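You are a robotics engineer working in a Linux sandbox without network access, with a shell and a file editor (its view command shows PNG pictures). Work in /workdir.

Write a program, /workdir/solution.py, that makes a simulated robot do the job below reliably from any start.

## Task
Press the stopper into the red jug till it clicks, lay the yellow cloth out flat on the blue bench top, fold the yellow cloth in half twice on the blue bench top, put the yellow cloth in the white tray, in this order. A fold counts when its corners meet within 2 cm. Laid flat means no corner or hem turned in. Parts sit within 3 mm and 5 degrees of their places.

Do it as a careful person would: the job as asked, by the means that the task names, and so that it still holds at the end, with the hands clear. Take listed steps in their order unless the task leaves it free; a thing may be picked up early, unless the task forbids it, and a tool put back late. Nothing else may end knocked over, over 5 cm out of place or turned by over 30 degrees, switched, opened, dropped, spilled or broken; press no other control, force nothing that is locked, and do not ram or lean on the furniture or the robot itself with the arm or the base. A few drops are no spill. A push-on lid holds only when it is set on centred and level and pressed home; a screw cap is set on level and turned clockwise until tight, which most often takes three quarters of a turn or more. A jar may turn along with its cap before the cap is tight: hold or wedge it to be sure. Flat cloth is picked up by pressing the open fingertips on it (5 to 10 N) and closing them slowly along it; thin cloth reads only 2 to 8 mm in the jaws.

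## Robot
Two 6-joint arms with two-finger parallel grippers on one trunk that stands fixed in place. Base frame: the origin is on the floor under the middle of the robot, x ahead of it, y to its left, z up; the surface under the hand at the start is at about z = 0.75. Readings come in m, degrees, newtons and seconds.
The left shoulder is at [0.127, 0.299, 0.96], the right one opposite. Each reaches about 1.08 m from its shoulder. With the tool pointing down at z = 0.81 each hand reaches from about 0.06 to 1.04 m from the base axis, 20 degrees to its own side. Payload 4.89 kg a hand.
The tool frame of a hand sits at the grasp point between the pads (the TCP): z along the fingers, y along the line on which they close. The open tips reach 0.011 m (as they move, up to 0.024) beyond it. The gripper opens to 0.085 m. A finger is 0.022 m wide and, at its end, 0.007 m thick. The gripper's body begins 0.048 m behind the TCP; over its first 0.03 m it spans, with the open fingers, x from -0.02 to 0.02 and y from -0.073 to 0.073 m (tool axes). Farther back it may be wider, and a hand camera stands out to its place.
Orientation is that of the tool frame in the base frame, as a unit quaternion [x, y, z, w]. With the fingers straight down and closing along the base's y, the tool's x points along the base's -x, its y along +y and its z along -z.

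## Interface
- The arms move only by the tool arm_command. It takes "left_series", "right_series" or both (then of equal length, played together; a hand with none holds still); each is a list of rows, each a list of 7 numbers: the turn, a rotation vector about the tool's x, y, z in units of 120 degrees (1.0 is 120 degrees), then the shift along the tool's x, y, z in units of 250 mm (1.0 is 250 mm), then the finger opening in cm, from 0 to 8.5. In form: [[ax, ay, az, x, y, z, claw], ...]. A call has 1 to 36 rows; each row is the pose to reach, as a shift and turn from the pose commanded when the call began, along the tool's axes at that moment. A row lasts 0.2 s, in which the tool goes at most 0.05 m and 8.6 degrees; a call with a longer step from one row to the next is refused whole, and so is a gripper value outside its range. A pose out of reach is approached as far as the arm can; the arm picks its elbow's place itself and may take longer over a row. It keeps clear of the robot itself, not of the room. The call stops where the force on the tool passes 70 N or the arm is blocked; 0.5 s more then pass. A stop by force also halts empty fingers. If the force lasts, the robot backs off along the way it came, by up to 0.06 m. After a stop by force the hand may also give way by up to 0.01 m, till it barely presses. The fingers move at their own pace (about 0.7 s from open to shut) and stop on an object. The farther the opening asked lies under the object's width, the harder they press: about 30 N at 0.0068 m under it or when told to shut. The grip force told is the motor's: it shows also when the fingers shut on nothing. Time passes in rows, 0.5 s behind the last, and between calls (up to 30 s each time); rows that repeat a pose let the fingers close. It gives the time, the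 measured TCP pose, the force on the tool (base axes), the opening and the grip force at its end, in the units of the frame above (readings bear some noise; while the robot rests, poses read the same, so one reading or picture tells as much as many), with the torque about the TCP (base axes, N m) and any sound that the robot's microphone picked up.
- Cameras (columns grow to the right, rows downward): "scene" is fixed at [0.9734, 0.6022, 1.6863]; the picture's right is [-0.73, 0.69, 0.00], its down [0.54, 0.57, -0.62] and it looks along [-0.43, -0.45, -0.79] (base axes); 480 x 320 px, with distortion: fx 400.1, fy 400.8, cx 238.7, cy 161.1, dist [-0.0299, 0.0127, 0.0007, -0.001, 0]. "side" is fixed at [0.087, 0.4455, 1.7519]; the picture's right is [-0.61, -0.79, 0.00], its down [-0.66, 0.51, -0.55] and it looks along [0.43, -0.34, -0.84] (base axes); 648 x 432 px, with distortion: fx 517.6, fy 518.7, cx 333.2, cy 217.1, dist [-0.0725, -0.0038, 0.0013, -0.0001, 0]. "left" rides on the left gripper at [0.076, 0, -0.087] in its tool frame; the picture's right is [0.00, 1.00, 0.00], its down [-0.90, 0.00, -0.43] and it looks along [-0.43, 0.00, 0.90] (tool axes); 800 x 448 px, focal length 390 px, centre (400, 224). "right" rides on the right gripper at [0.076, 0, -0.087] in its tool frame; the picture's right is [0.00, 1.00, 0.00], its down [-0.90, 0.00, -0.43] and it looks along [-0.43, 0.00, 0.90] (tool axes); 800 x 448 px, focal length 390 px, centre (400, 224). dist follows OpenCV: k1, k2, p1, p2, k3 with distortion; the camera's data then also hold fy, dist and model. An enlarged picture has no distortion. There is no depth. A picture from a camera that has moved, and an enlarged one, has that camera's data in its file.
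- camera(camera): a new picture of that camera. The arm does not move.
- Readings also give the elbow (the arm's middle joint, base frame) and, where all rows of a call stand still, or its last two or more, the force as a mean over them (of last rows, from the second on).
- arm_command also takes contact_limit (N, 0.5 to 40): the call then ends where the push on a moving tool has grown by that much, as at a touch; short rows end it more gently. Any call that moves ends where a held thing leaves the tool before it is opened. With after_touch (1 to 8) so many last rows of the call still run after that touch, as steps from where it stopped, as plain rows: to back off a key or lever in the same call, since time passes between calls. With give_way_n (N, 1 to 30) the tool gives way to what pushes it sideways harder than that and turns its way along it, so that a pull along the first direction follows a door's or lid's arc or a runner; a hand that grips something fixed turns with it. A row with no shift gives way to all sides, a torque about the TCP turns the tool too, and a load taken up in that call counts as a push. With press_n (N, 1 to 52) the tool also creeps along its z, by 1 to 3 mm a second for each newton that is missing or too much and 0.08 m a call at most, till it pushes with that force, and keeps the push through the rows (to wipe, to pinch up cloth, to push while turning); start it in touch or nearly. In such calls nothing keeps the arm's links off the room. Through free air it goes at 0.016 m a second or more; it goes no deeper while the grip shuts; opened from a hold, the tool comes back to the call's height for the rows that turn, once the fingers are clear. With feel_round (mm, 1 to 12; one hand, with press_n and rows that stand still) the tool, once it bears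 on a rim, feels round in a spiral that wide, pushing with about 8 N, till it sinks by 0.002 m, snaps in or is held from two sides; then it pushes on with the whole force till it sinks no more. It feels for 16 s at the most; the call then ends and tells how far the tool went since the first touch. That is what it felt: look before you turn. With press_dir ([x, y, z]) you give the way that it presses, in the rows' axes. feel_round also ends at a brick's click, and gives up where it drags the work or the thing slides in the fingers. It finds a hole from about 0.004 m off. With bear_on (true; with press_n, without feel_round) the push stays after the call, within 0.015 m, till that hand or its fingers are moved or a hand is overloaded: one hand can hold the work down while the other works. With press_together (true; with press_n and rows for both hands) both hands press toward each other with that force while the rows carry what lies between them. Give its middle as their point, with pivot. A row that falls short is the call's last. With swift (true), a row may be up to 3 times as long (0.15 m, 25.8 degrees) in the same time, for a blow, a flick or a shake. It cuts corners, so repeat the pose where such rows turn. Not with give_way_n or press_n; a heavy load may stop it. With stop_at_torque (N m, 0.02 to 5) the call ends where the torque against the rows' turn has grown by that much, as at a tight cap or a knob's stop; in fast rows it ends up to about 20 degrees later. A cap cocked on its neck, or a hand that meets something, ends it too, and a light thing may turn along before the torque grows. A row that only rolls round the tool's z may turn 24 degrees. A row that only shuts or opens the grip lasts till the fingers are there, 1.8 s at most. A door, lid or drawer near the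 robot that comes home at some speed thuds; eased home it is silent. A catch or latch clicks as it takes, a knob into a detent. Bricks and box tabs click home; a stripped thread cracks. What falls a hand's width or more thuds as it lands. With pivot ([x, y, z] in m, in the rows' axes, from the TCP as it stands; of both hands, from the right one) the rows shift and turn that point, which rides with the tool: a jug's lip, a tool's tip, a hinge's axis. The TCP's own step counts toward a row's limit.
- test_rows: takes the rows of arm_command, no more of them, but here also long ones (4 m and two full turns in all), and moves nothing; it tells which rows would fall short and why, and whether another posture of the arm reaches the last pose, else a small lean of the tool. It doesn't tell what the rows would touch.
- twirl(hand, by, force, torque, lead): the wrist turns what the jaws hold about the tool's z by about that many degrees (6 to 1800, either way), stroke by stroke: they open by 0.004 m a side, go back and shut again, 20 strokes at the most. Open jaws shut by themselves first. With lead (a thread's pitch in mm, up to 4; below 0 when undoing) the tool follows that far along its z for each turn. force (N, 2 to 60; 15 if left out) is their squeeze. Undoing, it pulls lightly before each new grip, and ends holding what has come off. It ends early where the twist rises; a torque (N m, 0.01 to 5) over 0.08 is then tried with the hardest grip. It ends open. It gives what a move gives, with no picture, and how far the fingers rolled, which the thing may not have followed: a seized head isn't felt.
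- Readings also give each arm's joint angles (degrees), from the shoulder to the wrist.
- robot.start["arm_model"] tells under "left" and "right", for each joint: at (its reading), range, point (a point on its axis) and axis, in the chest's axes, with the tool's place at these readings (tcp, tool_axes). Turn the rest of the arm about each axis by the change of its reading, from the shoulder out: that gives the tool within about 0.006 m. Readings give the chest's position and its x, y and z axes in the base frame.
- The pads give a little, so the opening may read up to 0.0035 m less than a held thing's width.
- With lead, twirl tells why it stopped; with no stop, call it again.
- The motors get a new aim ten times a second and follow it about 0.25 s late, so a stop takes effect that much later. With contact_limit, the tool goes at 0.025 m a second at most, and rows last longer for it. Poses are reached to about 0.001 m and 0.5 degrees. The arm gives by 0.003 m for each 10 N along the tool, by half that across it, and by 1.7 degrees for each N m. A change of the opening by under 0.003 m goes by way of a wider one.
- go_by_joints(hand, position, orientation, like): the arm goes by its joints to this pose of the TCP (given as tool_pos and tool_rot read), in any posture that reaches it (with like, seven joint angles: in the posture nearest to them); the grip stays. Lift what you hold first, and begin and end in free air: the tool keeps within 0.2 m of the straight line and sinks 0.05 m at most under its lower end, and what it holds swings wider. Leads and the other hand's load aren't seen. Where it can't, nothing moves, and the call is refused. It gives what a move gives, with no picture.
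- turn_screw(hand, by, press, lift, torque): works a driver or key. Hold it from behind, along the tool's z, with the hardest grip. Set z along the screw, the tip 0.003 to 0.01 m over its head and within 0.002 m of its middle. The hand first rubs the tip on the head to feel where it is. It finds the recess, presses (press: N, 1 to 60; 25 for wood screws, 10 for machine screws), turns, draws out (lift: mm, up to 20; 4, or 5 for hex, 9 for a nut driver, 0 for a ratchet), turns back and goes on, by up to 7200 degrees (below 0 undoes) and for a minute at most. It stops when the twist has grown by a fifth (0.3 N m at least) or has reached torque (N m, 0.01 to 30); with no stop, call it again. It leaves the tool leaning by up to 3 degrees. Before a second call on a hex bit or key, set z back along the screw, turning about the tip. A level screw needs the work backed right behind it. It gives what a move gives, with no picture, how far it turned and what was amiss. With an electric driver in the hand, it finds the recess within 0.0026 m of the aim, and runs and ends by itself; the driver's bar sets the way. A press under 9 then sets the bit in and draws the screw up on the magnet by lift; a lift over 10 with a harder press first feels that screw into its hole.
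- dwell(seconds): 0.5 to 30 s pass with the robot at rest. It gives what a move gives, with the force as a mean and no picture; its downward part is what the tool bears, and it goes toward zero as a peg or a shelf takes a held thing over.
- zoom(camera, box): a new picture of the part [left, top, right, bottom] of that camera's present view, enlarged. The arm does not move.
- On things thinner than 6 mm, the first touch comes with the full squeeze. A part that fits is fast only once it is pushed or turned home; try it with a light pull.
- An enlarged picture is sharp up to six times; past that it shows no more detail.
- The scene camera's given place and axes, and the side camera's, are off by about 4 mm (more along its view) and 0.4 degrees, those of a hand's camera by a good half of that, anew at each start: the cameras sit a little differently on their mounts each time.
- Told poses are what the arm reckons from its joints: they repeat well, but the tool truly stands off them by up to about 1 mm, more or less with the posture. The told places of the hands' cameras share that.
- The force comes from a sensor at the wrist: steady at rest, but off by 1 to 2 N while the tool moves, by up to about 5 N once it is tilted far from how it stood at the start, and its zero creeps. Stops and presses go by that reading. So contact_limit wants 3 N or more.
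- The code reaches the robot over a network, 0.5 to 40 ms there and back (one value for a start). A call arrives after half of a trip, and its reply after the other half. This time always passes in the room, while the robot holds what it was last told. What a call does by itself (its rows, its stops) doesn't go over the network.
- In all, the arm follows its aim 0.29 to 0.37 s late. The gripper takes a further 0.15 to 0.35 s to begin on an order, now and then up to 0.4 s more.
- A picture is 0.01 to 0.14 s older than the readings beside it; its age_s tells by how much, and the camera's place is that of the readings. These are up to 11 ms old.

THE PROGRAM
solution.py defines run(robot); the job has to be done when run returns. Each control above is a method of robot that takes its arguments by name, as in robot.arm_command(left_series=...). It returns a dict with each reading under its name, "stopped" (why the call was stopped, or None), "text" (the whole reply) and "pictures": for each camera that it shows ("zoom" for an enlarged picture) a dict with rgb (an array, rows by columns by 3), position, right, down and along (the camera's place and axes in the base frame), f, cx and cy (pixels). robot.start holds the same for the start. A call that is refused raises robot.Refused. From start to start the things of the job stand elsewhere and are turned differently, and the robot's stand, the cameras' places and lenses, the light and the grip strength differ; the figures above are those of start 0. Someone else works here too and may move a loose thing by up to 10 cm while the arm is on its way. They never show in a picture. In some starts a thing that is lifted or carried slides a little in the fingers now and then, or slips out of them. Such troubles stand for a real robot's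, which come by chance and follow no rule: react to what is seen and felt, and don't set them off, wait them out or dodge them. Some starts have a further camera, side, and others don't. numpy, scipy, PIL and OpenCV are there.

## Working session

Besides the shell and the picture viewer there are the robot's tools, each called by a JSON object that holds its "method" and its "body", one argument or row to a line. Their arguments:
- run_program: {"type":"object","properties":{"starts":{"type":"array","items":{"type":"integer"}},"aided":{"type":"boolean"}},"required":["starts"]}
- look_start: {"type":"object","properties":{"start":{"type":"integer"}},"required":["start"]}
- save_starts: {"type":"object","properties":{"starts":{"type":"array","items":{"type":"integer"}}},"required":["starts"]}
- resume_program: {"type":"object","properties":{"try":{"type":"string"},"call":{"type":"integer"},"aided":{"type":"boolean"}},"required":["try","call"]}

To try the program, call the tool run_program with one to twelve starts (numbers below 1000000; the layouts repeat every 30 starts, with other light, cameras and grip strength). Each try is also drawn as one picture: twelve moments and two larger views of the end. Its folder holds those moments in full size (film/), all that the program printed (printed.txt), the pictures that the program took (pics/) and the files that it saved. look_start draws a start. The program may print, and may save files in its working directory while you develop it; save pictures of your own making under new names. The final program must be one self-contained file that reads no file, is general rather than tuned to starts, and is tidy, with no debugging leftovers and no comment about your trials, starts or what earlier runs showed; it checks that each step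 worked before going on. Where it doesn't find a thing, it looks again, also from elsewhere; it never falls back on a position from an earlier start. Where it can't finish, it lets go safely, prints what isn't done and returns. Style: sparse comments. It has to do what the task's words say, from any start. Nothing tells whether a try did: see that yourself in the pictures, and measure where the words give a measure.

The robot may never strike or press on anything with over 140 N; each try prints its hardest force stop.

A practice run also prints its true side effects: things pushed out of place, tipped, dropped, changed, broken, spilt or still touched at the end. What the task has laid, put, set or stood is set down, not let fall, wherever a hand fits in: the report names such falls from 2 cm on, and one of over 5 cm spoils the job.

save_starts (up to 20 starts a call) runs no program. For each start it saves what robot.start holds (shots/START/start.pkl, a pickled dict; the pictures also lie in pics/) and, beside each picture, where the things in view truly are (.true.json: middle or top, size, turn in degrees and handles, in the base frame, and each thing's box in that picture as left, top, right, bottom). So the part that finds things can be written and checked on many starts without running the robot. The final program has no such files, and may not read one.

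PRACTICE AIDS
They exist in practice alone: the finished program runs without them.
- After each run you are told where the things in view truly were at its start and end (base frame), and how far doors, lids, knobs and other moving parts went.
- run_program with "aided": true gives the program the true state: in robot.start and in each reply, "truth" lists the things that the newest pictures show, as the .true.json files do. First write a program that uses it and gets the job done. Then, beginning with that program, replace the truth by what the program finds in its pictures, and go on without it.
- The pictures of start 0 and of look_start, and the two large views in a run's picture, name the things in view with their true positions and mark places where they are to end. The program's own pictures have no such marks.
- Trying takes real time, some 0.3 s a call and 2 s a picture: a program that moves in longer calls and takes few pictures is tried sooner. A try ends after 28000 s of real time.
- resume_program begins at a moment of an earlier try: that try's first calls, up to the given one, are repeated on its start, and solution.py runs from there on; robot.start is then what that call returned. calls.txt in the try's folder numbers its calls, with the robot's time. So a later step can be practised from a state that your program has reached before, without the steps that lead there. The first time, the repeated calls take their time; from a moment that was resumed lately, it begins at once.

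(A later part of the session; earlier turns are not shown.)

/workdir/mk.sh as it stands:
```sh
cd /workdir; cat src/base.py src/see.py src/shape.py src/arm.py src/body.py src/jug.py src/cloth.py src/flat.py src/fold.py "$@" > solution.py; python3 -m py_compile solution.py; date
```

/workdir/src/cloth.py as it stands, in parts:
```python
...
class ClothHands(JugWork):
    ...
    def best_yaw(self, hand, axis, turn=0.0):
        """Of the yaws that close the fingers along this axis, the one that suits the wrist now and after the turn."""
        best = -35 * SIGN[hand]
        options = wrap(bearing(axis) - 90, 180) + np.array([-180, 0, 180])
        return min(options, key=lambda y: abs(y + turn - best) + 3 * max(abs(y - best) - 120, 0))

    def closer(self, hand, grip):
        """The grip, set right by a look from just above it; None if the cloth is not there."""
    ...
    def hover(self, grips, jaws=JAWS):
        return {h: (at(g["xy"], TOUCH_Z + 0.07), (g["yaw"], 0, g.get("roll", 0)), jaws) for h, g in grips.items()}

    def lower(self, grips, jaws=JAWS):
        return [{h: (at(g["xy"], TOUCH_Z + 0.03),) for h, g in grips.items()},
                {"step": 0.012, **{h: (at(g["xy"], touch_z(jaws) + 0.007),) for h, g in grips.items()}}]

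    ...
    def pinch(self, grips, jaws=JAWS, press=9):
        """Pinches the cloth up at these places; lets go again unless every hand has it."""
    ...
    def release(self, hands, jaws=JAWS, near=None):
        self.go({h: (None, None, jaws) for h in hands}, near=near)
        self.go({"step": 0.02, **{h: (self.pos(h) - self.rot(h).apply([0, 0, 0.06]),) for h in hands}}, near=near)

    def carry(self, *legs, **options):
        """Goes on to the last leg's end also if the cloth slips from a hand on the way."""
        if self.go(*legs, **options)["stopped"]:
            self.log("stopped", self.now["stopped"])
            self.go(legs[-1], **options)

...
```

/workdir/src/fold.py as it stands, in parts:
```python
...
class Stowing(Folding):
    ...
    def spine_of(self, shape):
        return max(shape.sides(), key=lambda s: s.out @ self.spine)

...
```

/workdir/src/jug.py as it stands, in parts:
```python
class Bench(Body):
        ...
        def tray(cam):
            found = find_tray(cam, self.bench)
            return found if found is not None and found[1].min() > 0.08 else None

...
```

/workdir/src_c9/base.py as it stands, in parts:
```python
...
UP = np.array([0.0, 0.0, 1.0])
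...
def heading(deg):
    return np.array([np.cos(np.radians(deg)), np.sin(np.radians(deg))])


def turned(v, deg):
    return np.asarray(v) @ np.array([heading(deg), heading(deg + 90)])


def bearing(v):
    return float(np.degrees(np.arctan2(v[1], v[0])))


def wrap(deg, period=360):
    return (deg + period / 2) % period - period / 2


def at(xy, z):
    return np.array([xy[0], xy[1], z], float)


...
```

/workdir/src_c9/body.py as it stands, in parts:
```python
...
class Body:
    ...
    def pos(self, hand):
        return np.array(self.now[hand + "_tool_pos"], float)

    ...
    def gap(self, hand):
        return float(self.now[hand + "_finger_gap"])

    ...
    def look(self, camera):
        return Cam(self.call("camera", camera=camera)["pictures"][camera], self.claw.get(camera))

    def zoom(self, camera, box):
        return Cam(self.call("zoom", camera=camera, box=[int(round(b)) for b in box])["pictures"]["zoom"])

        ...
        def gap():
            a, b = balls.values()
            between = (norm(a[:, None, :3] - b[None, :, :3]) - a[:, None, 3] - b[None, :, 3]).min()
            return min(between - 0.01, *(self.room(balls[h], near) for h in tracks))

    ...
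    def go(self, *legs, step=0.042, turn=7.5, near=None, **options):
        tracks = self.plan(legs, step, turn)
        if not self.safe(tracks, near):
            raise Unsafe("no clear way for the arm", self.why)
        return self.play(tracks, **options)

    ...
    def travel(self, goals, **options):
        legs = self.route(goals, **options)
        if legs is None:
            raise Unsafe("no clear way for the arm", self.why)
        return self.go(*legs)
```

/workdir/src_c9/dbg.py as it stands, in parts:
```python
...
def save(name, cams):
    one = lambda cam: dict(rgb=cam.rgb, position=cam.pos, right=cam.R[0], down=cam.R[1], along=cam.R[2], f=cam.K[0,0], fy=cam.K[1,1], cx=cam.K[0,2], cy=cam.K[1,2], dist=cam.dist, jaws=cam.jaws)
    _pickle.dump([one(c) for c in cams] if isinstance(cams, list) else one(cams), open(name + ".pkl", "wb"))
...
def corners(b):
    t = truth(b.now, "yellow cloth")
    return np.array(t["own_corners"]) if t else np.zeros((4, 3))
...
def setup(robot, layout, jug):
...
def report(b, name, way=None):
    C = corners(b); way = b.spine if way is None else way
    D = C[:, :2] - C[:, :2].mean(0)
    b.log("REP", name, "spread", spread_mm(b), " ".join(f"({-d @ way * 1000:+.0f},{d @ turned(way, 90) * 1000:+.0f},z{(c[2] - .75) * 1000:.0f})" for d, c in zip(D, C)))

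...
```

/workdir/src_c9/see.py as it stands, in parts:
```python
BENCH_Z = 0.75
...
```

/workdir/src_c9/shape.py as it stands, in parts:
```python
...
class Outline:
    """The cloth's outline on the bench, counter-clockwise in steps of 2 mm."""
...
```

```bash
cd /workdir; cat src/see.py src/shape.py
```

```text
BENCH_Z = 0.75
BENCH_DEPTH = 0.67
MOUTH_Z = BENCH_Z + 0.167
JUG_TOP = BENCH_Z + 0.2
STOPPER_R = 0.024
STOPPER_H = 0.041
TRAY_RIM = BENCH_Z + 0.032


class Map:
    """A picture seen from straight above on a level plane: rows run along x, columns along y."""

    def __init__(self, cams, middle, half, res, z=BENCH_Z):
        half = np.broadcast_to(half, 2)
        self.res, self.z = res, z
        self.origin = np.asarray(middle[:2], float) - half
        self.xy = self.place(np.moveaxis(np.indices(np.round(2 * half / res).astype(int) + 1), 0, -1))
        pts = np.dstack([self.xy, np.full(self.xy.shape[:2], z)])
        self.seen = np.zeros(pts.shape[:2], bool)
        self.rgb = np.zeros(pts.shape, np.float32)
        cams = cams if isinstance(cams, list) else [cams]
        for cam in cams:
            u, v = np.moveaxis(cam.project(pts).astype(np.float32), -1, 0)
            smooth = cv2.GaussianBlur(cam.rgb.astype(np.float32), (0, 0), 0.7)
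            self.rgb[~self.seen] = cv2.remap(smooth, u, v, cv2.INTER_LINEAR, borderMode=cv2.BORDER_REPLICATE)[~self.seen]
            self.seen |= cam.shows(u, v) & ((pts - cam.pos) @ cam.R[2] > 0.02)
        r, g, b = np.moveaxis(self.rgb, -1, 0)
        self.light = self.rgb.max(-1)
        top = self.light + 8
        self.blue = blueness(self.rgb) / cams[0].bench_blue
        self.red = (r - np.maximum(g, b)) / top
        self.yellow = (np.minimum(r, 1.25 * g) - np.maximum(b, 1.6 * (g - r))) / top * (g < 1.25 * r)

    def place(self, cell):
        return self.origin + np.asarray(cell) * self.res

    def cell(self, xy):
        return (np.asarray(xy)[..., :2] - self.origin) / self.res

    def ring(self, values, inner, outer):
        n = int(np.ceil(outer / self.res)) + 1
        r = np.hypot(*np.mgrid[-n:n + 1, -n:n + 1])
        kernel = np.clip(outer / self.res - r + 0.5, 0, 1) * np.clip(r - inner / self.res + 0.5, 0, 1)
        kernel = (kernel / kernel.sum()).astype(np.float32)
        weight = cv2.filter2D(self.seen.astype(np.float32), -1, kernel, borderType=cv2.BORDER_CONSTANT)
        total = cv2.filter2D((values * self.seen).astype(np.float32), -1, kernel, borderType=cv2.BORDER_CONSTANT)
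        return np.where(weight > 0.8, total / np.maximum(weight, 0.1), np.nan)

    def peak(self, score):
        score = np.nan_to_num(score, nan=-9)
        cell = np.unravel_index(score.argmax(), score.shape)
        return self.place(cell), float(score[cell])


def largest(mask):
    labels, n = ndimage.label(mask)
    return labels == 1 + np.bincount(labels.ravel())[1:].argmax() if n else mask


def opened(mask, cells):
    kernel = cv2.getStructuringElement(cv2.MORPH_ELLIPSE, (cells, cells))
    return cv2.morphologyEx(mask.astype(np.uint8), cv2.MORPH_OPEN, kernel) > 0


def inside(xy, box, margin=0.0):
    return ((xy >= box[0] + margin) & (xy <= box[1] - margin)).all(-1)


def find_bench(cams):
    """The lower and upper corner of the blue top, as far as it is seen."""
    maps = [Map(c, (0.75, 0), (0.65, 0.95), 0.005) for c in cams]
    seen = np.any([m.seen for m in maps], 0)
    blue = largest(opened(np.any([m.seen & (m.blue > 0.62) & (m.light > 25) for m in maps], 0), 3))
    if blue.sum() < 4000:
        return None
    span = [slice(None), slice(None)]
    for axis in (0, 1, 0, 1):
        cut = tuple(slice(None) if a == axis else span[a] for a in (0, 1))
        count = blue[cut].sum(1 - axis)
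        run = np.flatnonzero(largest((count > 0.12 * seen[cut].sum(1 - axis)) & (count > 6)))
        span[axis] = slice(run[0], run[-1] + 1)
    return maps[0].place([[s.start for s in span], [s.stop - 1 for s in span]])


def find_tray(cam, bench):
    """Middle, half size and turn of the tray's rim, and whether all of it is in view."""
    m = Map(cam, bench.mean(0), (bench[1] - bench[0]) / 2 + 0.03, 0.002, TRAY_RIM)
    pale = (m.light - m.rgb.min(-1) < 0.36 * m.light) & (m.blue < 0.55) & m.seen
    if not pale.any():
        return None
    pale &= m.light > 0.4 * np.percentile(m.light[m.seen], 98)
    pale &= inside(cam.pos[:2] + (m.xy - cam.pos[:2]) * (cam.pos[2] - BENCH_Z) / (cam.pos[2] - TRAY_RIM), bench, 0.012)
    pale = largest(opened(ndimage.binary_fill_holes(pale), 7))
    if pale.sum() * m.res ** 2 < 0.015:
        return None
    middle, size, turn = cv2.minAreaRect(np.argwhere(pale).astype(np.float32))
    if abs(wrap(turn, 180)) > 45:
        size = size[::-1]
    whole = m.seen[ndimage.binary_dilation(pale, iterations=4)].all()
    return m.place(middle), np.array(size) * m.res / 2, wrap(turn, 90), whole


def find_red(cam, bench):
    m = Map(cam, bench.mean(0), (bench[1] - bench[0]) / 2 + 0.08, 0.004, BENCH_Z + 0.13)
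    red = largest(opened((m.red > 0.3) & (m.yellow < 0.2) & m.seen, 2))
    return (m.xy[red].mean(0), red.sum() * m.res ** 2) if red.sum() * m.res ** 2 > 0.0007 else None


def find_mouth(cam, near, reach=0.13):
    score = 0
    for half, res in ((reach + 0.03, 0.001), (0.028, 0.00025)):
        m = Map(cam, near, half, res, MOUTH_Z)
        red = np.clip(m.red, 0, 0.5) / 0.5
        if res > 0.0005:
            near, score = m.peak(m.ring(red, 0.016, 0.024) - m.ring(red, 0, 0.014))
        else:
            near, _ = m.peak(m.ring(red, 0.0152, 0.0172) - m.ring(red, 0.0128, 0.0148))
    return near if score > 0.5 else None


def find_knob(cam, near, reach=0.13):
    """The stopper in the jug: a dark, colourless ring with red beside it."""
    score = 0
    for half, res in ((reach + 0.04, 0.002), (0.04, 0.0005)):
        m = Map(cam, near, half, res, JUG_TOP - 0.007)
        colour = np.clip((m.light - m.rgb.min(-1) - 0.12 * m.light - 3) / 14, 0, 1)
        if res > 0.001:
            red = np.minimum(m.ring((m.red > 0.3) & (m.yellow < 0.2), STOPPER_R, STOPPER_R + 0.014) / 0.08, 1)
            near, score = m.peak(red * (m.ring(colour, STOPPER_R + 0.002, STOPPER_R + 0.008) - m.ring(colour, 0, STOPPER_R - 0.002)))
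        else:
            near, _ = m.peak(m.ring(colour, STOPPER_R, STOPPER_R + 0.003) - m.ring(colour, STOPPER_R - 0.003, STOPPER_R))
    return near, score


def find_stopper(cam, near, reach, bench):
    """Where a colourless disc of the stopper's size stands out, and how clearly."""
    score = 0
    for half, res in ((np.asarray(reach) + 0.04, 0.002), (0.04, 0.0005)):
        m = Map(cam, near, half, res, BENCH_Z + 0.034)
        level = np.median(np.r_[m.blue[m.seen & (m.blue > 0.35)], 0.8])
        colour = np.maximum(m.blue / level, np.maximum(m.red, m.yellow) / 0.3)
        colour = np.clip((colour - 0.4) / 0.4, 0, 1) * np.clip(m.light / 45, 0, 1)
        if res > 0.001:
            contrast = m.ring(colour, STOPPER_R + 0.005, STOPPER_R + 0.013) - m.ring(colour, 0, STOPPER_R - 0.002)
            near, score = m.peak(np.where(inside(m.xy, bench), contrast, -1))
        else:
            near, _ = m.peak(m.ring(colour, STOPPER_R, STOPPER_R + 0.003) - m.ring(colour, STOPPER_R - 0.003, STOPPER_R))
    return near, score


def find_handle(cams, axis):
    """The bearing of the jug's handle, from views on opposite sides."""
    turns = np.arange(0, 360, 2.0)
    total = np.zeros(len(turns))
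    for radius, z, weight in ((0.036, 0.175, 1), (0.042, 0.172, 1), (0.05, 0.168, 2), (0.056, 0.162, 2)):
        maps = [Map(c, axis, 0.07, 0.001, BENCH_Z + z) for c in cams]
        red = np.min([np.clip(m.red / 0.4, 0, 1) for m in maps], 0)
        line = ndimage.map_coordinates(red, maps[0].cell(axis + radius * heading(turns).T).T, order=1)
        total += weight * line + (np.roll(line, len(turns) // 2) * 0.5 if weight == 1 else 0)
    return float(turns[ndimage.gaussian_filter1d(total, 5, mode="wrap").argmax()])


SIDE = 0.335
CELL = 0.028


Side = namedtuple("Side", "start middle out length ragged missing")


class Outline:
    """The cloth's outline on the bench, counter-clockwise in steps of 2 mm."""

    STEP = 0.002

    def __init__(self, cams, middle, half, bench, res=0.001, z=BENCH_Z + 0.002):
        m = self.map = Map(cams, middle, half, res, z)
        field = m.seen & inside(m.xy, bench, -0.03)
        core = largest(opened((m.yellow > 0.3) & field, int(0.005 / res) | 1))
        near = cv2.distanceTransform((~core).astype(np.uint8), cv2.DIST_L2, 3) * res < 0.014
        warm = (m.rgb[..., 0] - m.rgb[..., 2]) / (m.light + 8) > 0.17
        jug = opened((m.red > 0.45) & (m.yellow < 0.1), int(0.013 / res) | 1)
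        warm &= ~ndimage.binary_dilation(jug, iterations=int(0.003 / res)) & inside(m.xy, bench, 0.004)
        self.mask = ndimage.binary_fill_holes(largest(opened(core | (warm & near & field), 3)))
        self.area = self.mask.sum() * res ** 2
        self.found = self.area > 0.0015
        if not self.found:
            return
        rim = max(cv2.findContours(self.mask.astype(np.uint8), cv2.RETR_EXTERNAL, cv2.CHAIN_APPROX_NONE)[0], key=len)[:, 0, ::-1]
        if cv2.contourArea(np.ascontiguousarray(rim), True) < 0:
            rim = rim[::-1]
        line = ndimage.gaussian_filter1d(m.place(rim), 1.5, axis=0, mode="wrap")
        run = np.r_[0, np.cumsum(norm(np.diff(line, axis=0)))]
        marks = np.arange(0, run[-1], self.STEP)
        self.points = np.stack([np.interp(marks, run, line[:, k]) for k in (0, 1)], 1)
        hidden = cv2.distanceTransform(np.pad(m.seen, 1).astype(np.uint8), cv2.DIST_L2, 3)[1:-1, 1:-1] * res
        self.cut = ndimage.map_coordinates(hidden, m.cell(self.points).T, order=0) < 0.004
        self.whole = not self.cut.any()
        self.middle = m.xy[self.mask].mean(0)

    def arms(self, length):
        k = int(round(length / self.STEP))
        return np.roll(self.points, -k, 0) - self.points, np.roll(self.points, k, 0) - self.points

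    def angle(self, length):
        a, b = self.arms(length)
        return np.degrees(np.arctan2(a[:, 0] * b[:, 1] - a[:, 1] * b[:, 0], (a * b).sum(1))) % 360

    def inward(self, i, length=0.024):
        a, _ = self.arms(length)
        return turned(unit(a[i]), self.angle(length)[i] / 2)

    def covers(self, xy):
        return ndimage.map_coordinates(self.mask.astype(np.uint8), self.map.cell(np.atleast_2d(xy)).T, order=0) > 0

    def stretch(self, i, first, last):
        return self.points[np.arange(i + first, i + last, 1 if last > first else -1) % len(self.points)]

    def tips(self):
        """Indices of the convex corners."""
        sharp = (self.angle(0.012) + self.angle(0.024)) / 2
        peak = (sharp == ndimage.minimum_filter1d(sharp, 17, mode="wrap")) & (sharp < 150)
        return np.flatnonzero(peak & (ndimage.maximum_filter1d(self.cut, 9, mode="wrap") == 0))

    def hems(self, i, length=0.04):
        """Lines fitted to both sides of a tip: where they meet, their directions and how rough they are."""
        lines = []
        for sign in (1, -1):
            p = self.stretch(i, 3 * sign, int(length / self.STEP) * sign)
            _, s, axes = np.linalg.svd(p - p.mean(0), full_matrices=False)
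            lines.append((p.mean(0), axes[0] * np.sign(axes[0] @ (p[-1] - p[0])), s[1] / np.sqrt(len(p))))
        (p, a, ra), (q, b, rb) = lines
        t = np.linalg.lstsq(np.c_[a, -b], q - p, rcond=0.05)[0]
        return p + t[0] * a, a, b, max(ra, rb)

    def cornerness(self, i):
        """How much a tip looks like one of the cloth's own corners, 0 to 1."""
        meet, a, b, rough = self.hems(i, 0.026)
        spread = bearing(b) - bearing(a)
        off = spread % 360 - 88
        blunt = norm(self.stretch(i, -4, 5) - meet).min()
        return float(np.exp(-(off / (16 if off > 0 else 30)) ** 2 - (max(blunt - 0.002, 0) / 0.002) ** 2 - (rough / 0.0012) ** 2))

    def grip(self, i, toward, corner=False):
        """Where to pinch by this point of the outline: across the hem that runs toward the other hand."""
        if corner or self.cornerness(i) > 0.3:
            meet, a, b, _ = self.hems(i, 0.045)
            hem, across = (a, turned(a, 90)) if a @ toward > b @ toward else (b, turned(b, -90))
            if norm(meet - self.points[i]) > 0.005:
                meet = self.points[i]
            return dict(edge=meet, hem=hem, axis=across, xy=meet + CELL * across + 0.014 * hem)
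        return dict(edge=self.points[i], axis=self.inward(i), xy=self.points[i] + 0.03 * self.inward(i))

    def nearest(self, xy):
        return self.points[norm(self.points - xy).argmin()]

    def quad(self):
        """The four corners of the rectangle that the outline comes nearest to, each side fitted by itself."""
        box = cv2.boxPoints(cv2.minAreaRect(self.points.astype(np.float32))).astype(float)
        if cv2.contourArea(box.astype(np.float32), True) < 0:
            box = box[::-1]
        ends = [norm(self.points - c).argmin() for c in box]
        lines = []
        for i, j in zip(ends, np.roll(ends, -1)):
            n = max((j - i) % len(self.points), 8)
            p = self.stretch(i, n // 8, n - n // 8)
            vx, vy, x, y = cv2.fitLine(p.astype(np.float32), cv2.DIST_L1, 0, 1e-4, 1e-3).ravel()
            lines.append((np.array([x, y]), np.array([vx, vy])))
        corners = []
        for (p, a), (q, b) in zip(lines[-1:] + lines, lines):
            corners.append(p + a * np.linalg.lstsq(np.c_[a, -b], q - p, rcond=0.05)[0][0])
        return np.array(corners, float)

    def sides(self):
        """For each side of the quad: how far the outline strays from it, and how far it keeps from its first corner."""
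        q, sides = self.quad(), []
        for a, b in zip(q, np.roll(q, -1, 0)):
            gaps = [norm(self.points - a - (b - a) * t).min() for t in np.linspace(0, 1, 21)]
            sides.append(Side(a, (a + b) / 2, turned(unit(b - a), -90), norm(b - a), max(gaps[2:-2]), gaps[0]))
        return sides

    def reach(self, xy, way):
        """How far the cloth goes on from this point."""
        run = np.arange(0, 0.4, self.STEP)
        return run[self.covers(xy + run[:, None] * way).argmin()]

    def tint(self, a, b):
        """How orange the cloth is along this line."""
        m = self.map
        r, g = (ndimage.map_coordinates(m.rgb[..., k], m.cell(np.linspace(a, b, 30)).T, order=1) for k in (0, 1))
        return np.median((r - g) / (r + 8))

    def hem_tints(self):
        """Of two opposite hems, one has a line of the check pattern along it."""
        q, tints = self.quad(), []
        for a, b in zip(q, np.roll(q, -1, 0)):
            step = turned(unit(b - a), 90) * 0.001
            tints.append(max(self.tint(a + d * step, b + d * step) for d in (3, 5, 7, 10)) - self.tint(a + 25 * step, b + 25 * step))
        return tints

    def bias(self):
        """The diagonal along which the cloth gives more: it runs through the corner where the lined hems meet."""
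        q, tints = self.quad(), self.hem_tints()
        k = max(range(4), key=lambda k: min(tints[k - 1], tints[k]) + norm(q[k] - q[k - 2]))
        return unit(q[k] - q[k - 2])

    def stripe(self, xy, axis, inward):
        """How far along the axis from this point a line of the pattern runs; None if there is none near."""
        run = np.arange(-0.022, 0.0221, 0.0005)
        tint = np.array([self.tint(xy + d * axis, xy + d * axis + 0.03 * inward) for d in run])
        tint -= np.median(tint)
        weight = np.maximum(tint - 0.4 * tint.max(), 0)
        return weight @ run / weight.sum() if tint.max() > 0.05 else None

    def tucked(self, side):
        """By how much the pattern's first inner line lies too near this side."""
        along, run, short = turned(side.out, 90), np.arange(0.016, 0.078, 0.001), []
        for t in (0.15, 0.38, 0.62, 0.85):
            foot = self.nearest(side.start + t * side.length * along)
            tint = np.array([self.tint(foot - d * side.out - 0.008 * along, foot - d * side.out + 0.008 * along) for d in run])
            short.append(np.max(0.079 - run[tint > np.median(tint) + 0.055], initial=0))
        return sorted(short)[2]

    def sharpness(self, corner):
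        return max((self.cornerness(i) for i in self.tips() if norm(self.points[i] - corner) < 0.02), default=0)
```

```bash
cd /workdir; ls -d tries/072* 2>/dev/null || ls | head -50; cat sum.sh; cat src/e10.py; cat exp.py
```

```text
__pycache__
a.txt
b.txt
cn.py
ds.py
exp.py
f2.py
fake.py
fl.py
lib.py
mk.sh
pics
rep.sh
runs
rv.py
rv2.py
shots
show.sh
site0.py
solution.py
src
src_c3
src_c4
src_c5
src_c7
src_c8
src_c9
start0
sum.sh
t1.py
t10.py
t11.py
t12.py
t13.py
t14.py
t15.py
t16.py
t17.py
t18.py
t19.py
t2.py
t20.py
t21.py
t22.py
t23.py
t24.py
t25.py
t26.py
t27.py
t28.py
cd /workdir; for d in runs/$1*; do echo "== $d"; grep -E '^\[[^]]*\] (REP|neat|REDO|UNSAFE|FAILED|STOW|STOPP|PARK|DONE|no fold|stopped|not there)' $d/log.txt | sed 's/np.float64//g; s/array//g; s/  */ /g; s/ [0-9]*s c/ c/' | cut -c1-170; grep -A30 Traceback $d/log.txt | tail -5 | cut -c1-300; done

import glob as _glob
exec(open("/workdir/exp.py").read())
@guarded
def run(robot):
    n = max(int(d.split("/")[-1][:3]) for d in _glob.glob("/workdir/runs/*") if _glob.glob(d + "/log.txt") and "ENDED" in open(d + "/log.txt").read() or d.endswith("067_start48")) + 1
    b = setup(robot, LAYOUT, JUG)
    try:
        V.update(QUEUE[n])
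        b.log("REP", n, QUEUE[n])
        b.cloth = np.array([0.6, 0.035])
        shape = b.see_cloth()
        if V.get("from") != "strip":
            sense = b.fold_once(shape)
            shape = b.see_cloth(); b.is_neat(shape, SIDE, 0.02)
            if V.get("only"): return
            b.turn_strip(shape, sense)
            shape = b.see_cloth()
        else:
            C = corners(b)[:, :2].mean(0); b.spine = unit(shape.middle - C)
        b.is_neat(shape, SIDE, 0.02)
        b.fold_again(shape)
        shape = b.see_cloth(); b.is_neat(shape, HALF, 0.02)
        if V.get("stow"): b.log("REP stowed", b.stow(shape, 0.02))
    finally:
        b.log("ENDED")
LAYOUT, JUG = 9, (0.396, 0.518)
QUEUE = {71: dict(lean1=60, lean_hem=20, lean_spine=60, again=5.0)}
```

```bash
cd /workdir; ls -d runs/072*; awk '/REP pack/{f=1} f' runs/072_start50/log.txt | sed 's/np.float64//g; s/array//g; s/  */ /g' | cut -c1-230 | head -75
```

```text
runs/072_start49
runs/072_start50
runs/072_start51
runs/072_start53
runs/072_start55
runs/072_start56
[359.6 751s c174] REP pack spread 18 (-8,-2,z1) (+7,-5,z2) (+8,+1,z2) (-7,+7,z3)
 c175 t362.9 {} l:13 p[0.4617 0.4998 1.0597] a[-0. -0. 0.] f[-0.2 0.3 -0.6] g0.0853 0.1 r:13 p[ 0.5558 -0.2732 1.2214] a[0. 0. 0.] f[ 0.6 -0.2 -0.6] g0.0853 0.0 
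 c176 camera {'camera': 'right'}
[362.9 754s c176] tray (([ 0.696, -0.293]), ([0.12, 0.12]), 0.0, np.True_) (([ 0.696, -0.293]), ([0.12, 0.12]), 0.0, np.False_)
 c177 t366.8 {} r:16 p[0.5952 0.0838 0.8137] a[-6. -0. -0.] f[ 0.8 -0.5 -0.2] g0.0853 0.1 
 c178 t368.3 {} r:4 p[0.5951 0.0849 0.7672] a[-6. -0. -0.] f[ 0.2 -0.7 -0.6] g0.0853 0.1 
 c179 t369.7 {'press_n': 4} r:4 p[0.5953 0.0853 0.7636] a[-6. 0. -0.] f[-0.6 -1.1 6.4] g0.0853 0.2 
 c180 t374.6 {'press_n': 4} r:21 p[ 0.6954 -0.0105 0.7637] a[90. 0. 1.] f[-0.4 0.6 4.4] g0.0853 0.4 
[374.6 777s c180] rubbed None
 c181 t375.8 {} r:3 p[ 0.6955 -0.0112 0.8114] a[90. -0. 0.] f[ 1.3 0. -1.2] g0.0853 0.0 
 c182 t379.9 {} l:17 p[0.4607 0.5007 1.0601] a[-0. -0. 0.] f[-0.3 0.3 -0.3] g0.0853 0.0 r:17 p[ 0.5663 -0.0291 1.2005] a[-0. 0. 0.] f[ 1.2 1.2 -0.4] g0.0853 0.1 
 c183 camera {'camera': 'right'}
[379.9 783s c183] view 0.26422811316551564 (True, ([ 0.6994, -0.0156]))
[379.9 783s c183] neat? -176:166/1/9 -90:169/5/7 1:177/2/2 94:178/1/12
[379.9 783s c183] REP seen spread 18 (-8,-1,z1) (+6,-6,z2) (+7,-0,z2) (-6,+7,z3)
 c184 t383.0 {} r:11 p[ 0.7008 -0.1078 0.8448] a[-0. -0. 2.] f[ 0.6 0. -0.1] g0.0452 0.1 
 c185 camera {'camera': 'right'}
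[383.0 786s c185] spine off -0.0034917864064133502
 c186 t384.5 {} r:4 p[ 0.7018 -0.1027 0.7796] a[-0. -0. 2.] f[ 0. -0.8 1.5] g0.0452 0.2 
 c187 t387.4 {'press_n': 7} r:6 p[ 0.7028 -0.1019 0.7748] a[ 0. -0. 2.] f[ 0.4 -0.7 8.2] g0.0348 0.8 
 c188 t389.9 {'press_n': 7} r:2 p[ 0.7023 -0.1022 0.776 ] a[ 0. -0. 2.] f[ 1.2 -0.7 6.8] g0.0232 0.7 
 c189 t391.8 {'press_n': 7} r:2 p[ 0.7021 -0.1023 0.7765] a[-0. -0. 2.] f[-0.1 -0.8 7.7] g0.0136 8.0 
 c190 t394.1 {'press_n': 7} r:2 p[ 0.7024 -0.1021 0.7763] a[ 0. -0. 2.] f[0.6 1.4 8.6] g0.0 17.9 
[394.1 815s c190] pinched [(0.0, 17.9)] []
 c191 t395.4 {} r:3 p[ 0.7014 -0.103 0.8019] a[-0. -0. 2.] f[-0.1 -0.3 0.2] g0.0 17.0 ['stopped in row 3 (right hand): the held thing left the tool; the commanded pose is now the measured one']
[395.4 819s c191] lifted [(0.0, 17.0)] stopped in row 3 (right hand): the held thing left the tool; the commanded pose is now the measured one
 c192 t396.4 {} r:2 p[ 0.7015 -0.1027 0.7808] a[-0. -0. 2.] f[ 0.2 -0.6 -0.2] g0.0 17.1 
 c193 t397.9 {} r:1 p[ 0.7015 -0.1027 0.7808] a[-0. -0. 2.] f[ 0.6 -0.3 -0.3] g0.04 0.0 
 c194 t399.3 {} r:4 p[ 0.7022 -0.1051 0.8405] a[-0. -0. 2.] f[ 0.3 0.6 -0.5] g0.04 0.1 
 c195 t402.4 {} l:12 p[0.4595 0.4999 1.0599] a[-0. -0. 0.] f[-0.1 0.6 -0.3] g0.0853 0.0 r:12 p[ 0.5687 -0.0353 1.1998] a[-0. -0. 0.] f[ 1. -0.2 -0.5] g0.0847 0.0 
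 c196 camera {'camera': 'right'}
[402.4 829s c196] view 0.2630340833147694 (True, ([ 0.7035, -0.0351]))
[402.4 829s c196] neat? -174:166/2/9 -90:166/5/7 1:177/3/3 94:181/2/13
[402.4 829s c196] REP seen spread 18 (-7,-1,z1) (+6,-6,z1) (+7,+1,z2) (-7,+7,z3)
 c197 t406.5 {} r:16 p[ 0.7042 -0.0372 0.815 ] a[90. 0. -0.] f[ 1. -0.6 -0.4] g0.0847 0.0 
 c198 t407.9 {} r:4 p[ 0.7024 -0.036 0.7671] a[90. -0. -0.] f[ 1. -0.1 -0.4] g0.0847 0.1 
 c199 t409.4 {'press_n': 4} r:4 p[ 0.7026 -0.0361 0.7636] a[90. -0. -0.] f[-0.2 -0.8 6. ] g0.0853 1.3 
 c200 t410.6 {'press_n': 4} r:3 p[ 0.6963 -0.0102 0.7635] a[90. 0. 0.] f[ 0.6 -1.6 4.2] g0.0853 1.1 
[410.6 840s c200] rubbed None
 c201 t411.8 {} r:3 p[ 0.6955 -0.01 0.8126] a[90. 0. 0.] f[ 0.6 -0.5 -0.9] g0.0847 0.0 
 c202 t415.9 {} l:17 p[0.4606 0.4997 1.0602] a[ 0. -0. 0.] f[ 0.1 0.3 -0.1] g0.0853 0.1 r:17 p[ 0.5656 -0.0278 1.1993] a[-0. -0. -0.] f[ 0.7 0.1 -0.1] g0.0847 0.0 
 c203 camera {'camera': 'right'}
[415.9 848s c203] view 0.2638895076854533 (True, ([ 0.6971, -0.0092]))
[415.9 848s c203] neat? -175:166/1/9 -90:167/5/7 0:177/3/2 94:181/1/13
[415.9 848s c203] REP seen spread 18 (-7,-2,z1) (+6,-6,z1) (+7,+1,z2) (-7,+7,z3)
 c204 t419.1 {} r:11 p[ 0.7007 -0.0956 0.8447] a[ 0. -0. 4.] f[ 0.9 -0.9 0. ] g0.0447 0.1 
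 c205 camera {'camera': 'right'}
[419.1 851s c205] spine off -0.0020001087742273077
 c206 t420.6 {} r:4 p[ 0.7002 -0.0943 0.7798] a[ 0. -0. 4.] f[ 0.5 -0.7 0.9] g0.0447 0.2 
 c207 t423.3 {'press_n': 7} r:6 p[ 0.7001 -0.0946 0.7749] a[0. 0. 4.] f[ 1.4 -0.4 8.1] g0.0345 0.4 
 c208 t425.1 {'press_n': 7} r:2 p[ 0.6998 -0.0942 0.7753] a[0. 0. 4.] f[ 0.9 -0.5 6.9] g0.0223 0.2 
 c209 t427.4 {'press_n': 7} r:2 p[ 0.7 -0.0939 0.7761] a[0. 0. 4.] f[-0.2 -1.1 8.2] g0.0107 0.1 
 c210 t433.4 {'press_n': 7} r:2 p[ 0.7002 -0.0944 0.7759] a[0. 0. 4.] f[-0.3 -0.9 6.7] g0.0017 0.1 
 c211 t434.6 {'press_n': 6} r:3 p[ 0.7002 -0.0944 0.7759] a[0. 0. 4.] f[ 0.7 -0.7 4.9] g0.0017 0.0 
 c212 t436.5 {'press_n': 3} r:3 p[ 0.7003 -0.0941 0.7757] a[ 0. -0. 4.] f[ 0.3 -0.2 2.7] g0.0 17.7 
[436.5 898s c212] pinched [(0.0, 17.7)] [[0.0017], [0.0017]]
 c213 t437.7 {} r:3 p[ 0.6997 -0.0942 0.8145] a[ 0. -0. 4.] f[ 1.2 -0.6 -1.2] g0.0 17.4 
[437.7 902s c213] lifted [(0.0, 17.4)] None
 c214 t439.0 {} r:3 p[ 0.6999 -0.0942 0.7801] a[ 0. -0. 4.] f[ 0.4 -0.2 0.2] g0.0 17.7 
 c215 t440.4 {} r:1 p[ 0.6998 -0.0942 0.7801] a[1. 0. 4.] f[ 0.4 -0.8 0.3] g0.04 0.1 
 c216 t441.8 {} r:4 p[ 0.6999 -0.099 0.8399] a[1. 0. 4.] f[ 0.2 -0.1 -0.9] g0.04 0.1 
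 c217 t444.9 {} l:12 p[0.4595 0.5004 1.0598] a[-0. 0. -0.] f[-0.2 0.4 -0.1] g0.0853 0.0 r:12 p[ 0.5687 -0.0271 1.1997] a[-0. -0. -0.] f[ 1.5 -0.5 -0.3] g0.0853 0.0 
 c218 camera {'camera': 'right'}
[444.9 913s c218] view 0.26118957451548225 (True, ([ 0.6977, -0.0138]))
[444.9 913s c218] neat? -173:164/2/9 -89:167/4/6 3:177/4/2 96:179/3/10
[444.9 913s c218] REP seen spread 20 (-6,-1,z1) (+7,-6,z2) (+8,+1,z4) (-8,+7,z4)
 c219 t447.9 {} r:11 p[ 0.7041 -0.0953 0.8453] a[2. 0. 4.] f[ 0.2 -0.6 -0.4] g0.0452 0.1 
 c220 camera {'camera': 'right'}
[447.9 915s c220] spine off -0.002555971740002493
 c221 t449.4 {} r:4 p[ 0.7029 -0.0934 0.7788] a[2. 0. 4.] f[ 0.3 -0.4 0.1] g0.0452 0.2 
 c222 t451.9 {'press_n': 7} r:6 p[ 0.7033 -0.0937 0.7747] a[2. 0. 4.] f[ 0.4 -2.7 6.1] g0.0345 1.6 
 c223 t453.7 {'press_n': 7} r:2 p[ 0.7032 -0.0928 0.7754] a[2. 0. 4.] f[ 0.2 -0.4 6.7] g0.0212 3.3 
 c224 t455.3 {'press_n': 7} r:2 p[ 0.7035 -0.0929 0.776 ] a[1. 0. 4.] f[0.5 0. 3.1] g0.0119 1.2 ['stopped in row 2 (right hand): the held thing left the tool; the commanded pose is now the measured one']
 c225 t461.6 {'press_n': 7} r:2 p[ 0.7038 -0.0938 0.7762] a[1. 0. 4.] f[-0.5 -1.5 7.1] g0.0043 6.1 
[461.6 955s c225] pinched [(0.0043, 6.1)] []
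```

```bash
cd /workdir; for s in 51 55; do echo == $s; awk '/REP pack/{f=1} f' runs/072_start$s/log.txt | sed 's/np.float64//g; s/array//g; s/  */ /g' | grep -E "press_n|pinched|lifted|REP|spine off" | cut -c1-200 | head -32; done
```

```text
== 51
[321.6 613s c155] REP pack spread 19 (+10,-2,z4) (+7,-5,z1) (-7,+3,z1) (-8,+4,z3)
 c160 t332.5 {'press_n': 4} r:4 p[0.5703 0.0351 0.7624] a[-0. -0. -0.] f[-0.5 0.8 2.9] g0.0852 0.5 
 c161 t337.2 {'press_n': 4} r:20 p[ 0.6391 -0.0576 0.7623] a[90. -0. 0.] f[-1. 1.8 5.9] g0.0855 2.0 
[342.5 657s c164] REP seen spread 19 (+10,-2,z4) (+6,-5,z1) (-8,+3,z1) (-8,+4,z3)
[345.6 661s c166] spine off -0.0034989129199431927
 c168 t350.7 {'press_n': 7} r:6 p[ 0.6304 -0.1505 0.7739] a[ 0. -0. 3.] f[0.2 2.7 8.8] g0.0348 1.8 
 c169 t352.2 {'press_n': 7} r:2 p[ 0.6306 -0.1503 0.7749] a[ 0. -0. 2.] f[0.3 2.4 6.3] g0.0227 1.2 
 c170 t353.6 {'press_n': 7} r:2 p[ 0.6306 -0.1508 0.7756] a[ 0. -0. 2.] f[1.4 1. 5.9] g0.0112 4.0 
 c171 t359.9 {'press_n': 7} r:2 p[ 0.6304 -0.1511 0.7758] a[ 0. -0. 2.] f[-0.5 0.8 7. ] g0.0088 15.6 
[359.9 726s c171] pinched [(0.0088, 15.6)] []
[361.2 730s c172] lifted [(0.0, 32.3)] stopped in row 3 (right hand): the held thing left the tool; the commanded pose is now the measured one
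[368.6 746s c177] REP seen spread 19 (+9,-2,z4) (+7,-5,z1) (-7,+3,z1) (-9,+4,z3)
 c180 t375.9 {'press_n': 4} r:4 p[ 0.6306 -0.0766 0.7627] a[91. 0. -0.] f[-0.5 0.6 3.4] g0.0852 0.0 
 c181 t377.3 {'press_n': 4} r:3 p[ 0.6391 -0.0577 0.7624] a[90. -0. 0.] f[-0.7 -0.4 4.7] g0.0852 0.6 
[382.8 766s c184] REP seen spread 19 (+9,-2,z4) (+7,-5,z1) (-7,+3,z1) (-9,+4,z3)
[385.9 768s c186] spine off -0.0024510178364599037
 c188 t390.3 {'press_n': 7} r:6 p[ 0.639 -0.1443 0.7737] a[-0. 0. 4.] f[-2.1 -2.6 8.1] g0.0348 2.5 
 c189 t392.0 {'press_n': 7} r:2 p[ 0.6394 -0.1431 0.7745] a[-0. 0. 4.] f[-2.2 0.2 8.8] g0.0231 0.7 
 c190 t393.9 {'press_n': 7} r:2 p[ 0.6397 -0.1434 0.7752] a[-0. 0. 4.] f[-0.1 -0.4 9.1] g0.0108 3.3 
 c191 t395.5 {'press_n': 7} r:2 p[ 0.6395 -0.1431 0.7751] a[-0. 0. 4.] f[-0.9 1.4 7.5] g0.0 32.6 
[395.5 793s c191] pinched [(0.0, 32.6)] []
[396.7 796s c192] lifted [(0.0, 32.5)] stopped in row 3 (right hand): the held thing left the tool; the commanded pose is now the measured one
[403.7 809s c197] REP seen spread 19 (+8,-2,z4) (+8,-5,z1) (-7,+4,z1) (-10,+4,z3)
[406.9 812s c199] spine off -0.0032331118215970928
 c201 t412.0 {'press_n': 7} r:6 p[ 0.6399 -0.1472 0.7739] a[2. 0. 4.] f[-2.6 -2.4 8.9] g0.0348 2.0 
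 c202 t413.5 {'press_n': 7} r:2 p[ 0.6401 -0.1462 0.7746] a[2. 0. 4.] f[0. 0.8 6.7] g0.0227 2.4 
 c203 t415.7 {'press_n': 7} r:2 p[ 0.6401 -0.1459 0.7753] a[2. 0. 4.] f[1.5 1.7 6.9] g0.0116 2.6 
 c204 t418.0 {'press_n': 7} r:2 p[ 0.6403 -0.1464 0.7755] a[2. 0. 4.] f[1.9 0.7 6.9] g0.0 32.3 
[418.0 852s c204] pinched [(0.0, 32.3)] []
[419.2 857s c205] lifted [(0.0, 32.5)] stopped in row 3 (right hand): the held thing left the tool; the commanded pose is now the measured one
[426.2 869s c210] REP seen spread 22 (+8,-2,z4) (+8,-5,z1) (-6,+4,z1) (-12,+4,z3)
 c213 t433.4 {'press_n': 4} r:4 p[ 0.638 -0.0743 0.7624] a[93. 0. 0.] f[-0.3 0.7 4.3] g0.0852 0.1 
== 55
[356.4 762s c171] REP pack spread 23 (-3,-10,z2) (+2,-6,z3) (+12,+8,z2) (-9,+8,z4)
 c176 t367.0 {'press_n': 4} r:4 p[0.565 0.0447 0.7647] a[ 1. -0. 0.] f[0. 0.3 0.9] g0.0853 0.4 
 c177 t371.5 {'press_n': 4} r:19 p[ 0.5416 -0.0541 0.7637] a[90. -0. 0.] f[0.3 1. 3.1] g0.0853 1.1 
[376.9 796s c180] REP seen spread 21 (-2,-8,z2) (+2,-5,z2) (+11,+8,z1) (-10,+7,z3)
[380.0 799s c182] spine off -0.0004769322338284976
 c184 t383.9 {'press_n': 7} r:6 p[ 0.5379 -0.1408 0.7748] a[-0. -0. 2.] f[0.2 0.7 8.1] g0.0343 1.5 
 c185 t385.4 {'press_n': 7} r:2 p[ 0.5379 -0.1399 0.7761] a[-0. -0. 2.] f[1.7 1.2 7.8] g0.0231 0.6 
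 c186 t386.9 {'press_n': 7} r:2 p[ 0.5378 -0.1407 0.7769] a[-0. -0. 2.] f[1.2 0.4 8.2] g0.0129 8.8 
 c187 t388.4 {'press_n': 7} r:2 p[ 0.5378 -0.1403 0.7794] a[-0. -0. 2.] f[-1.7 0.7 11.8] g0.0065 17.5 
[388.4 833s c187] pinched [(0.0065, 17.5)] []
[389.6 839s c188] lifted [(0.0024, 34.5)] None
[400.4 882s c193] REP seen spread 18 (-1,-8,z6) (+3,-4,z6) (+6,+6,z6) (-9,+7,z12)
[404.5 887s c197] REP tray spread 18 (-1,-8,z6) (+3,-4,z6) (+6,+6,z6) (-9,+7,z12)
```

```bash
cd /workdir; sed -n '182,185p' runs/072_start50/calls.txt | cut -c1-150; grep -m3 -E "jug down|PARKED|bench" runs/072_start50/log.txt | cut -c1-200
cat > src/e12.py <<'EOF'

import glob as _glob
exec(open("/workdir/exp.py").read())
def run_no():
    return max([BASE] + [int(d.split("/")[-1][:3]) for d in _glob.glob("/workdir/runs/*") if _glob.glob(d + "/log.txt") and "ENDED" in open(d + "/log.txt").read()]) + 1
@guarded
def run(robot):
    n = run_no()
    P = dict(inset=0.028, jaws=4.5, press=9, along=False, roll=0, aside=0.0, lift=0.11, back=0.0, open=2.5); P.update(QUEUE[n])
    b = setup(robot, LAYOUT, JUG)
    try:
        b.log("REP", n, QUEUE[n])
        b.claw = dict(left=8.5, right=8.5)
        b.tray = (np.array(TRAY), np.array([.12, .12]), 0.0, True)
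        b.spine = heading(-90)
        shape = Outline([b.look("right")], corners(b)[:, :2].mean(0) + [0, -0.08], 0.32, b.bench)
        report(b, "before")
        side, middle, way = b.spine_of(shape), b.tray[0], heading(-90)
        edge = side.middle + P["aside"] * turned(side.out, 90)
        grip = dict(edge=edge, out=side.out, xy=edge - P["inset"] * side.out, roll=P["roll"],
                    yaw=b.best_yaw("right", turned(side.out, 90) if P["along"] else side.out))
        if not b.pinch({"right": grip}, P["jaws"], P["press"]):
            b.look("right"); report(b, "MISSED"); return
        yaw = grip["yaw"] + wrap(bearing(way) - bearing(side.out))
        m = middle + P["aside"] * turned(way, 90) - P["back"] * way
        b.carry({"right": (at(grip["xy"], BENCH_Z + P["lift"]),)}, step=0.02, near="tray")
        b.snap("lift", 0.13); b.look("right"); report(b, "lifted %s" % b.gap("right"))
        b.carry(*[{"right": (at(m + d * way, BENCH_Z + z), yaw)} for d, z in ((-0.06, 0.115), (0.04, 0.09), (0.068, 0.06), (0.076, 0.04))], step=0.02, near="tray")
        b.log("REP in tray", b.gap("right"))
        b.release(["right"], P["open"], "tray")
        b.travel({"right": (at(middle + [-0.02, 0], BENCH_Z + 0.2), 0, 8.5)})
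        save("closetray", b.look("right")); report(b, "tray")
    finally:
        b.log("ENDED")
EOF
cat > exp.py <<'EOF'
BASE = 72
LAYOUT, JUG, TRAY = 20, (0.55, 0.56), (0.696, -0.293)
QUEUE = {73: dict(inset=0.028, back=0.02), 74: dict(inset=0.016, along=True, jaws=4.0, back=0.01), 75: dict(inset=0.018, back=0.012), 76: dict(inset=0.028, jaws=6.5, back=0.02)}
EOF
ls shots | tr '\n' ' '; sh mk.sh src/dbg.py src/e12.py
```

```text
182 379.9 s arm_command
183 380.0 s camera
184 383.0 s arm_command
185 383.0 s camera
[2.1 4s c3] bench [[ 0.48  -0.585]
[51.6 53s c32] jug down True 0.00029999999999996696
[54.9 56s c35] PARKED
0 1 10 11 12 13 14 15 16 17 18 19 2 20 21 22 23 24 25 26 27 28 29 3 4 5 6 7 8 9 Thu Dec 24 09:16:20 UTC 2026
```

{"method": "resume_program", "body": {
  "try": "072_start50",
  "call": 183,
  "aided": true
}}

```text
start 50: the program ran to its end; ended at 406 s after 17 calls; force stops 0; side effects: none; picture: runs/073_start50/film.png
truly, at the start (base frame, m): small red jug middle [0.624, 0.325, 0.842], turned -104.0 degrees; small black stopper middle [0.569, 0.443, 0.77], turned 169.0 degrees; yellow cloth middle [0.847, 0.359, 0.769], its own corners [[0.748, 0.396, 0.759], [0.822, 0.29, 0.751], [0.834, 0.233, 0.752], [0.895, 0.393, 0.751]], 30% lying open; blue bench top top [0.825, 0.03, 0.75], turned -90.0 degrees; tray top [0.695, -0.29, 0.754], turned -90.0 degrees
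truly, at the end (base frame, m): small red jug middle [0.546, 0.577, 0.842], turned -104.0 degrees; small black stopper middle [0.543, 0.565, 0.931], turned 169.0 degrees; yellow cloth middle [0.694, -0.287, 0.759], its own corners [[0.767, -0.202, 0.755], [0.765, -0.198, 0.757], [0.765, -0.196, 0.759], [0.772, -0.23, 0.761]], 26% lying open; blue bench top top [0.825, 0.03, 0.75], turned -90.0 degrees; tray top [0.695, -0.29, 0.754], turned -90.0 degrees; white tray middle [0.695, -0.29, 0.766], turned -90.0 degrees
```

```bash
cd /workdir; sh sum.sh 073; grep -E "press_n|pinched|lifted" runs/073*/log.txt | sed 's/  */ /g' | cut -c1-170
```

```text
== runs/073_start50
[380.0 c0] REP 73 {'inset': 0.028, 'back': 0.02}
[380.0 c1] REP before spread 18 (-8,-1,z1) (+6,-6,z2) (+7,-0,z2) (-6,+7,z3)
[396.8 c12] REP lifted 0.0023 spread 34 (-3,-1,z1) (+11,-5,z2) (+12,-0,z5) (-20,+7,z8)
[401.1 c13] REP in tray 0.0023
[405.6 c17] REP tray spread 35 (+5,-0,z5) (+9,-2,z7) (+11,-2,z9) (-23,+5,z11)
 c5 t387.5 {'press_n': 9} r:6 p[ 0.7026 -0.0739 0.7755] a[-1. 0. 0.] f[ 0.6 -0.9 4.5] g0.0339 0.4 ['stopped in row 6 (right hand): the held thing left the tool; the comma
 c6 t389.8 {'press_n': 9} r:2 p[ 0.7036 -0.0737 0.7763] a[-1. 0. 1.] f[-0.7 0.3 10.3] g0.0215 0.8 
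 c7 t392.8 {'press_n': 9} r:2 p[ 0.7037 -0.0736 0.7767] a[-1. 0. 0.] f[ 0.6 -1.5 9.2] g0.0113 0.8 
 c8 t394.3 {'press_n': 9} r:2 p[ 0.7037 -0.0742 0.7766] a[-1. 0. 0.] f[-0.2 -1.7 8.7] g0.0023 21.7 
[394.3 903s c8] pinched [(0.0023, 21.7)] []
[395.5 910s c9] lifted [(0.0023, 22.0)] None
[396.8 916s c12] REP lifted 0.0023 spread 34 (-3,-1,z1) (+11,-5,z2) (+12,-0,z5) (-20,+7,z8)
```

{"method": "resume_program", "body": {
  "try": "072_start50",
  "call": 183,
  "aided": true
}}

```text
start 50: the program ran to its end; ended at 403 s after 14 calls; force stops 0; side effects: none; picture: runs/074_start50/film.png
truly, at the start (base frame, m): small red jug middle [0.624, 0.325, 0.842], turned -104.0 degrees; small black stopper middle [0.569, 0.443, 0.77], turned 169.0 degrees; yellow cloth middle [0.847, 0.359, 0.769], its own corners [[0.748, 0.396, 0.759], [0.822, 0.29, 0.751], [0.834, 0.233, 0.752], [0.895, 0.393, 0.751]], 30% lying open; blue bench top top [0.825, 0.03, 0.75], turned -90.0 degrees; tray top [0.695, -0.29, 0.754], turned -90.0 degrees
truly, at the end (base frame, m): small red jug middle [0.546, 0.577, 0.842], turned -104.0 degrees; small black stopper middle [0.543, 0.565, 0.931], turned 169.0 degrees; yellow cloth middle [0.699, -0.289, 0.76], its own corners [[0.768, -0.209, 0.755], [0.76, -0.194, 0.756], [0.765, -0.191, 0.757], [0.782, -0.262, 0.757]], 25% lying open; blue bench top top [0.825, 0.03, 0.75], turned -90.0 degrees; tray top [0.695, -0.29, 0.754], turned -90.0 degrees; white tray middle [0.695, -0.29, 0.766], turned -90.0 degrees
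```

```bash
cd /workdir; sh sum.sh 074; grep -E "press_n|pinched|lifted" runs/074*/log.txt | sed 's/  */ /g' | cut -c1-170; cat vw.py zm.py | head -40
```

```text
== runs/074_start50
[380.0 c0] REP 74 {'inset': 0.016, 'along': True, 'jaws': 4.0, 'back': 0.01}
[380.0 c1] REP before spread 18 (-8,-1,z1) (+6,-6,z2) (+7,-0,z2) (-6,+7,z3)
[391.1 c9] REP lifted 0.002 spread 51 (+1,+1,z1) (+16,-3,z2) (+16,+4,z2) (-34,-3,z5)
[395.4 c10] REP in tray 0.002
[402.9 c14] REP tray spread 73 (+5,-1,z5) (+20,-9,z6) (+23,-4,z7) (-48,+13,z7)
 c5 t388.6 {'press_n': 9} r:6 p[ 0.7023 -0.0778 0.7764] a[89. 0. 0.] f[-1.4 -0.8 10.6] g0.002 21.9 
[388.6 23s c5] pinched [(0.002, 21.9)] []
[389.8 28s c6] lifted [(0.002, 22.2)] None
[391.1 35s c9] REP lifted 0.002 spread 51 (+1,+1,z1) (+16,-3,z2) (+16,+4,z2) (-34,-3,z5)
from lib import *
B=np.array([[0,-1],[1.3,1.]]); ims=[];L=[]
half=float(os.environ.get('HALF',0.22)); cols=int(os.environ.get('COLS',5)); w=int(os.environ.get('W',300))
for a in sys.argv[1:]:
    r,ns=a.split(':')
    for n in ns.split(','):
        c=load(f'runs/{r}/view{int(n):03d}.pkl'); sh=Outline(c,(0.65,0),(0.4,0.65),B,0.004)
        ims.append(Map(c,sh.middle,half,2*half/w,0.752).rgb.clip(0,255).astype(np.uint8)); L.append(r[9:]+':'+n)
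mont(ims,cols,labels=L)
from lib import *
d='runs/'+sys.argv[1]; fs=sorted(glob.glob(d+'/zoom*.pkl')); mont([load(f).rgb for f in fs],int(sys.argv[2]),w=int(sys.argv[3]),labels=[os.path.basename(f)[4:-4] for f in fs])
```

```bash
cd /workdir; python3 - <<'EOF'
s=open('src/e12.py').read()
old=s[s.index('        if not b.pinch('):s.index('        yaw = grip["yaw"] + wrap')]
new='''        jaws = P["jaws"]
        grip["xy"] = edge - (P["deep"] - jaws / 200) * side.out
        b.travel(b.hover({"right": grip}, jaws))
        grip = b.closer("right", grip)
        grip["xy"] = grip["xy"] + 0.02 * np.sin(np.radians(P["roll"])) * side.out
        b.go(*b.lower({"right": grip}, jaws))
        b.go({"rows": 4, "right": ()}, press_n=P["press"])
        pic = lambda: save(f"zoom{b.ncall:03d}g{b.gap('right')}", b.zoom("right", [280, 210, 520, 390]))
        pic()
        steps = np.linspace(jaws, 0, P["n"] + 1)
        for c0, c in zip(steps, steps[1:]):
            b.go({"rows": 3, "ease": True, "right": (b.pos("right") - at(side.out, 0) * P["still"] * (c0 - c) / 200, None, c)}, press_n=P["press"])
            pic()
        b.go({"rows": 2, "right": (None, None, 0.0)}, press_n=3)
        b.log("REP pinched", b.gap("right"), b.now["right_gripper_force"])
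        grip["xy"] = b.pos("right")[:2]
        b.go({"step": 0.015, "right": (b.pos("right") + 0.04 * UP,)})
        b.log("REP up", b.gap("right"), b.now["stopped"])
        if b.now["stopped"]:
            b.look("right"); report(b, "MISSED"); return
'''
s=s.replace(old,new).replace('open=2.5)','open=2.5, deep=0.04, still=1.0, n=4)')
open('src/e12.py','w').write(s)
EOF
cat > exp.py <<'EOF'
BASE = 74
LAYOUT, JUG, TRAY = 20, (0.55, 0.56), (0.696, -0.293)
QUEUE = {75: dict(deep=0.04, jaws=5.0, roll=5, press=7, back=0.015), 76: dict(deep=0.025, jaws=3.6, roll=7, press=7, back=0.005, n=3)}
EOF
sh mk.sh src/dbg.py src/e12.py
```

```text
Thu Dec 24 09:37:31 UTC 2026
```

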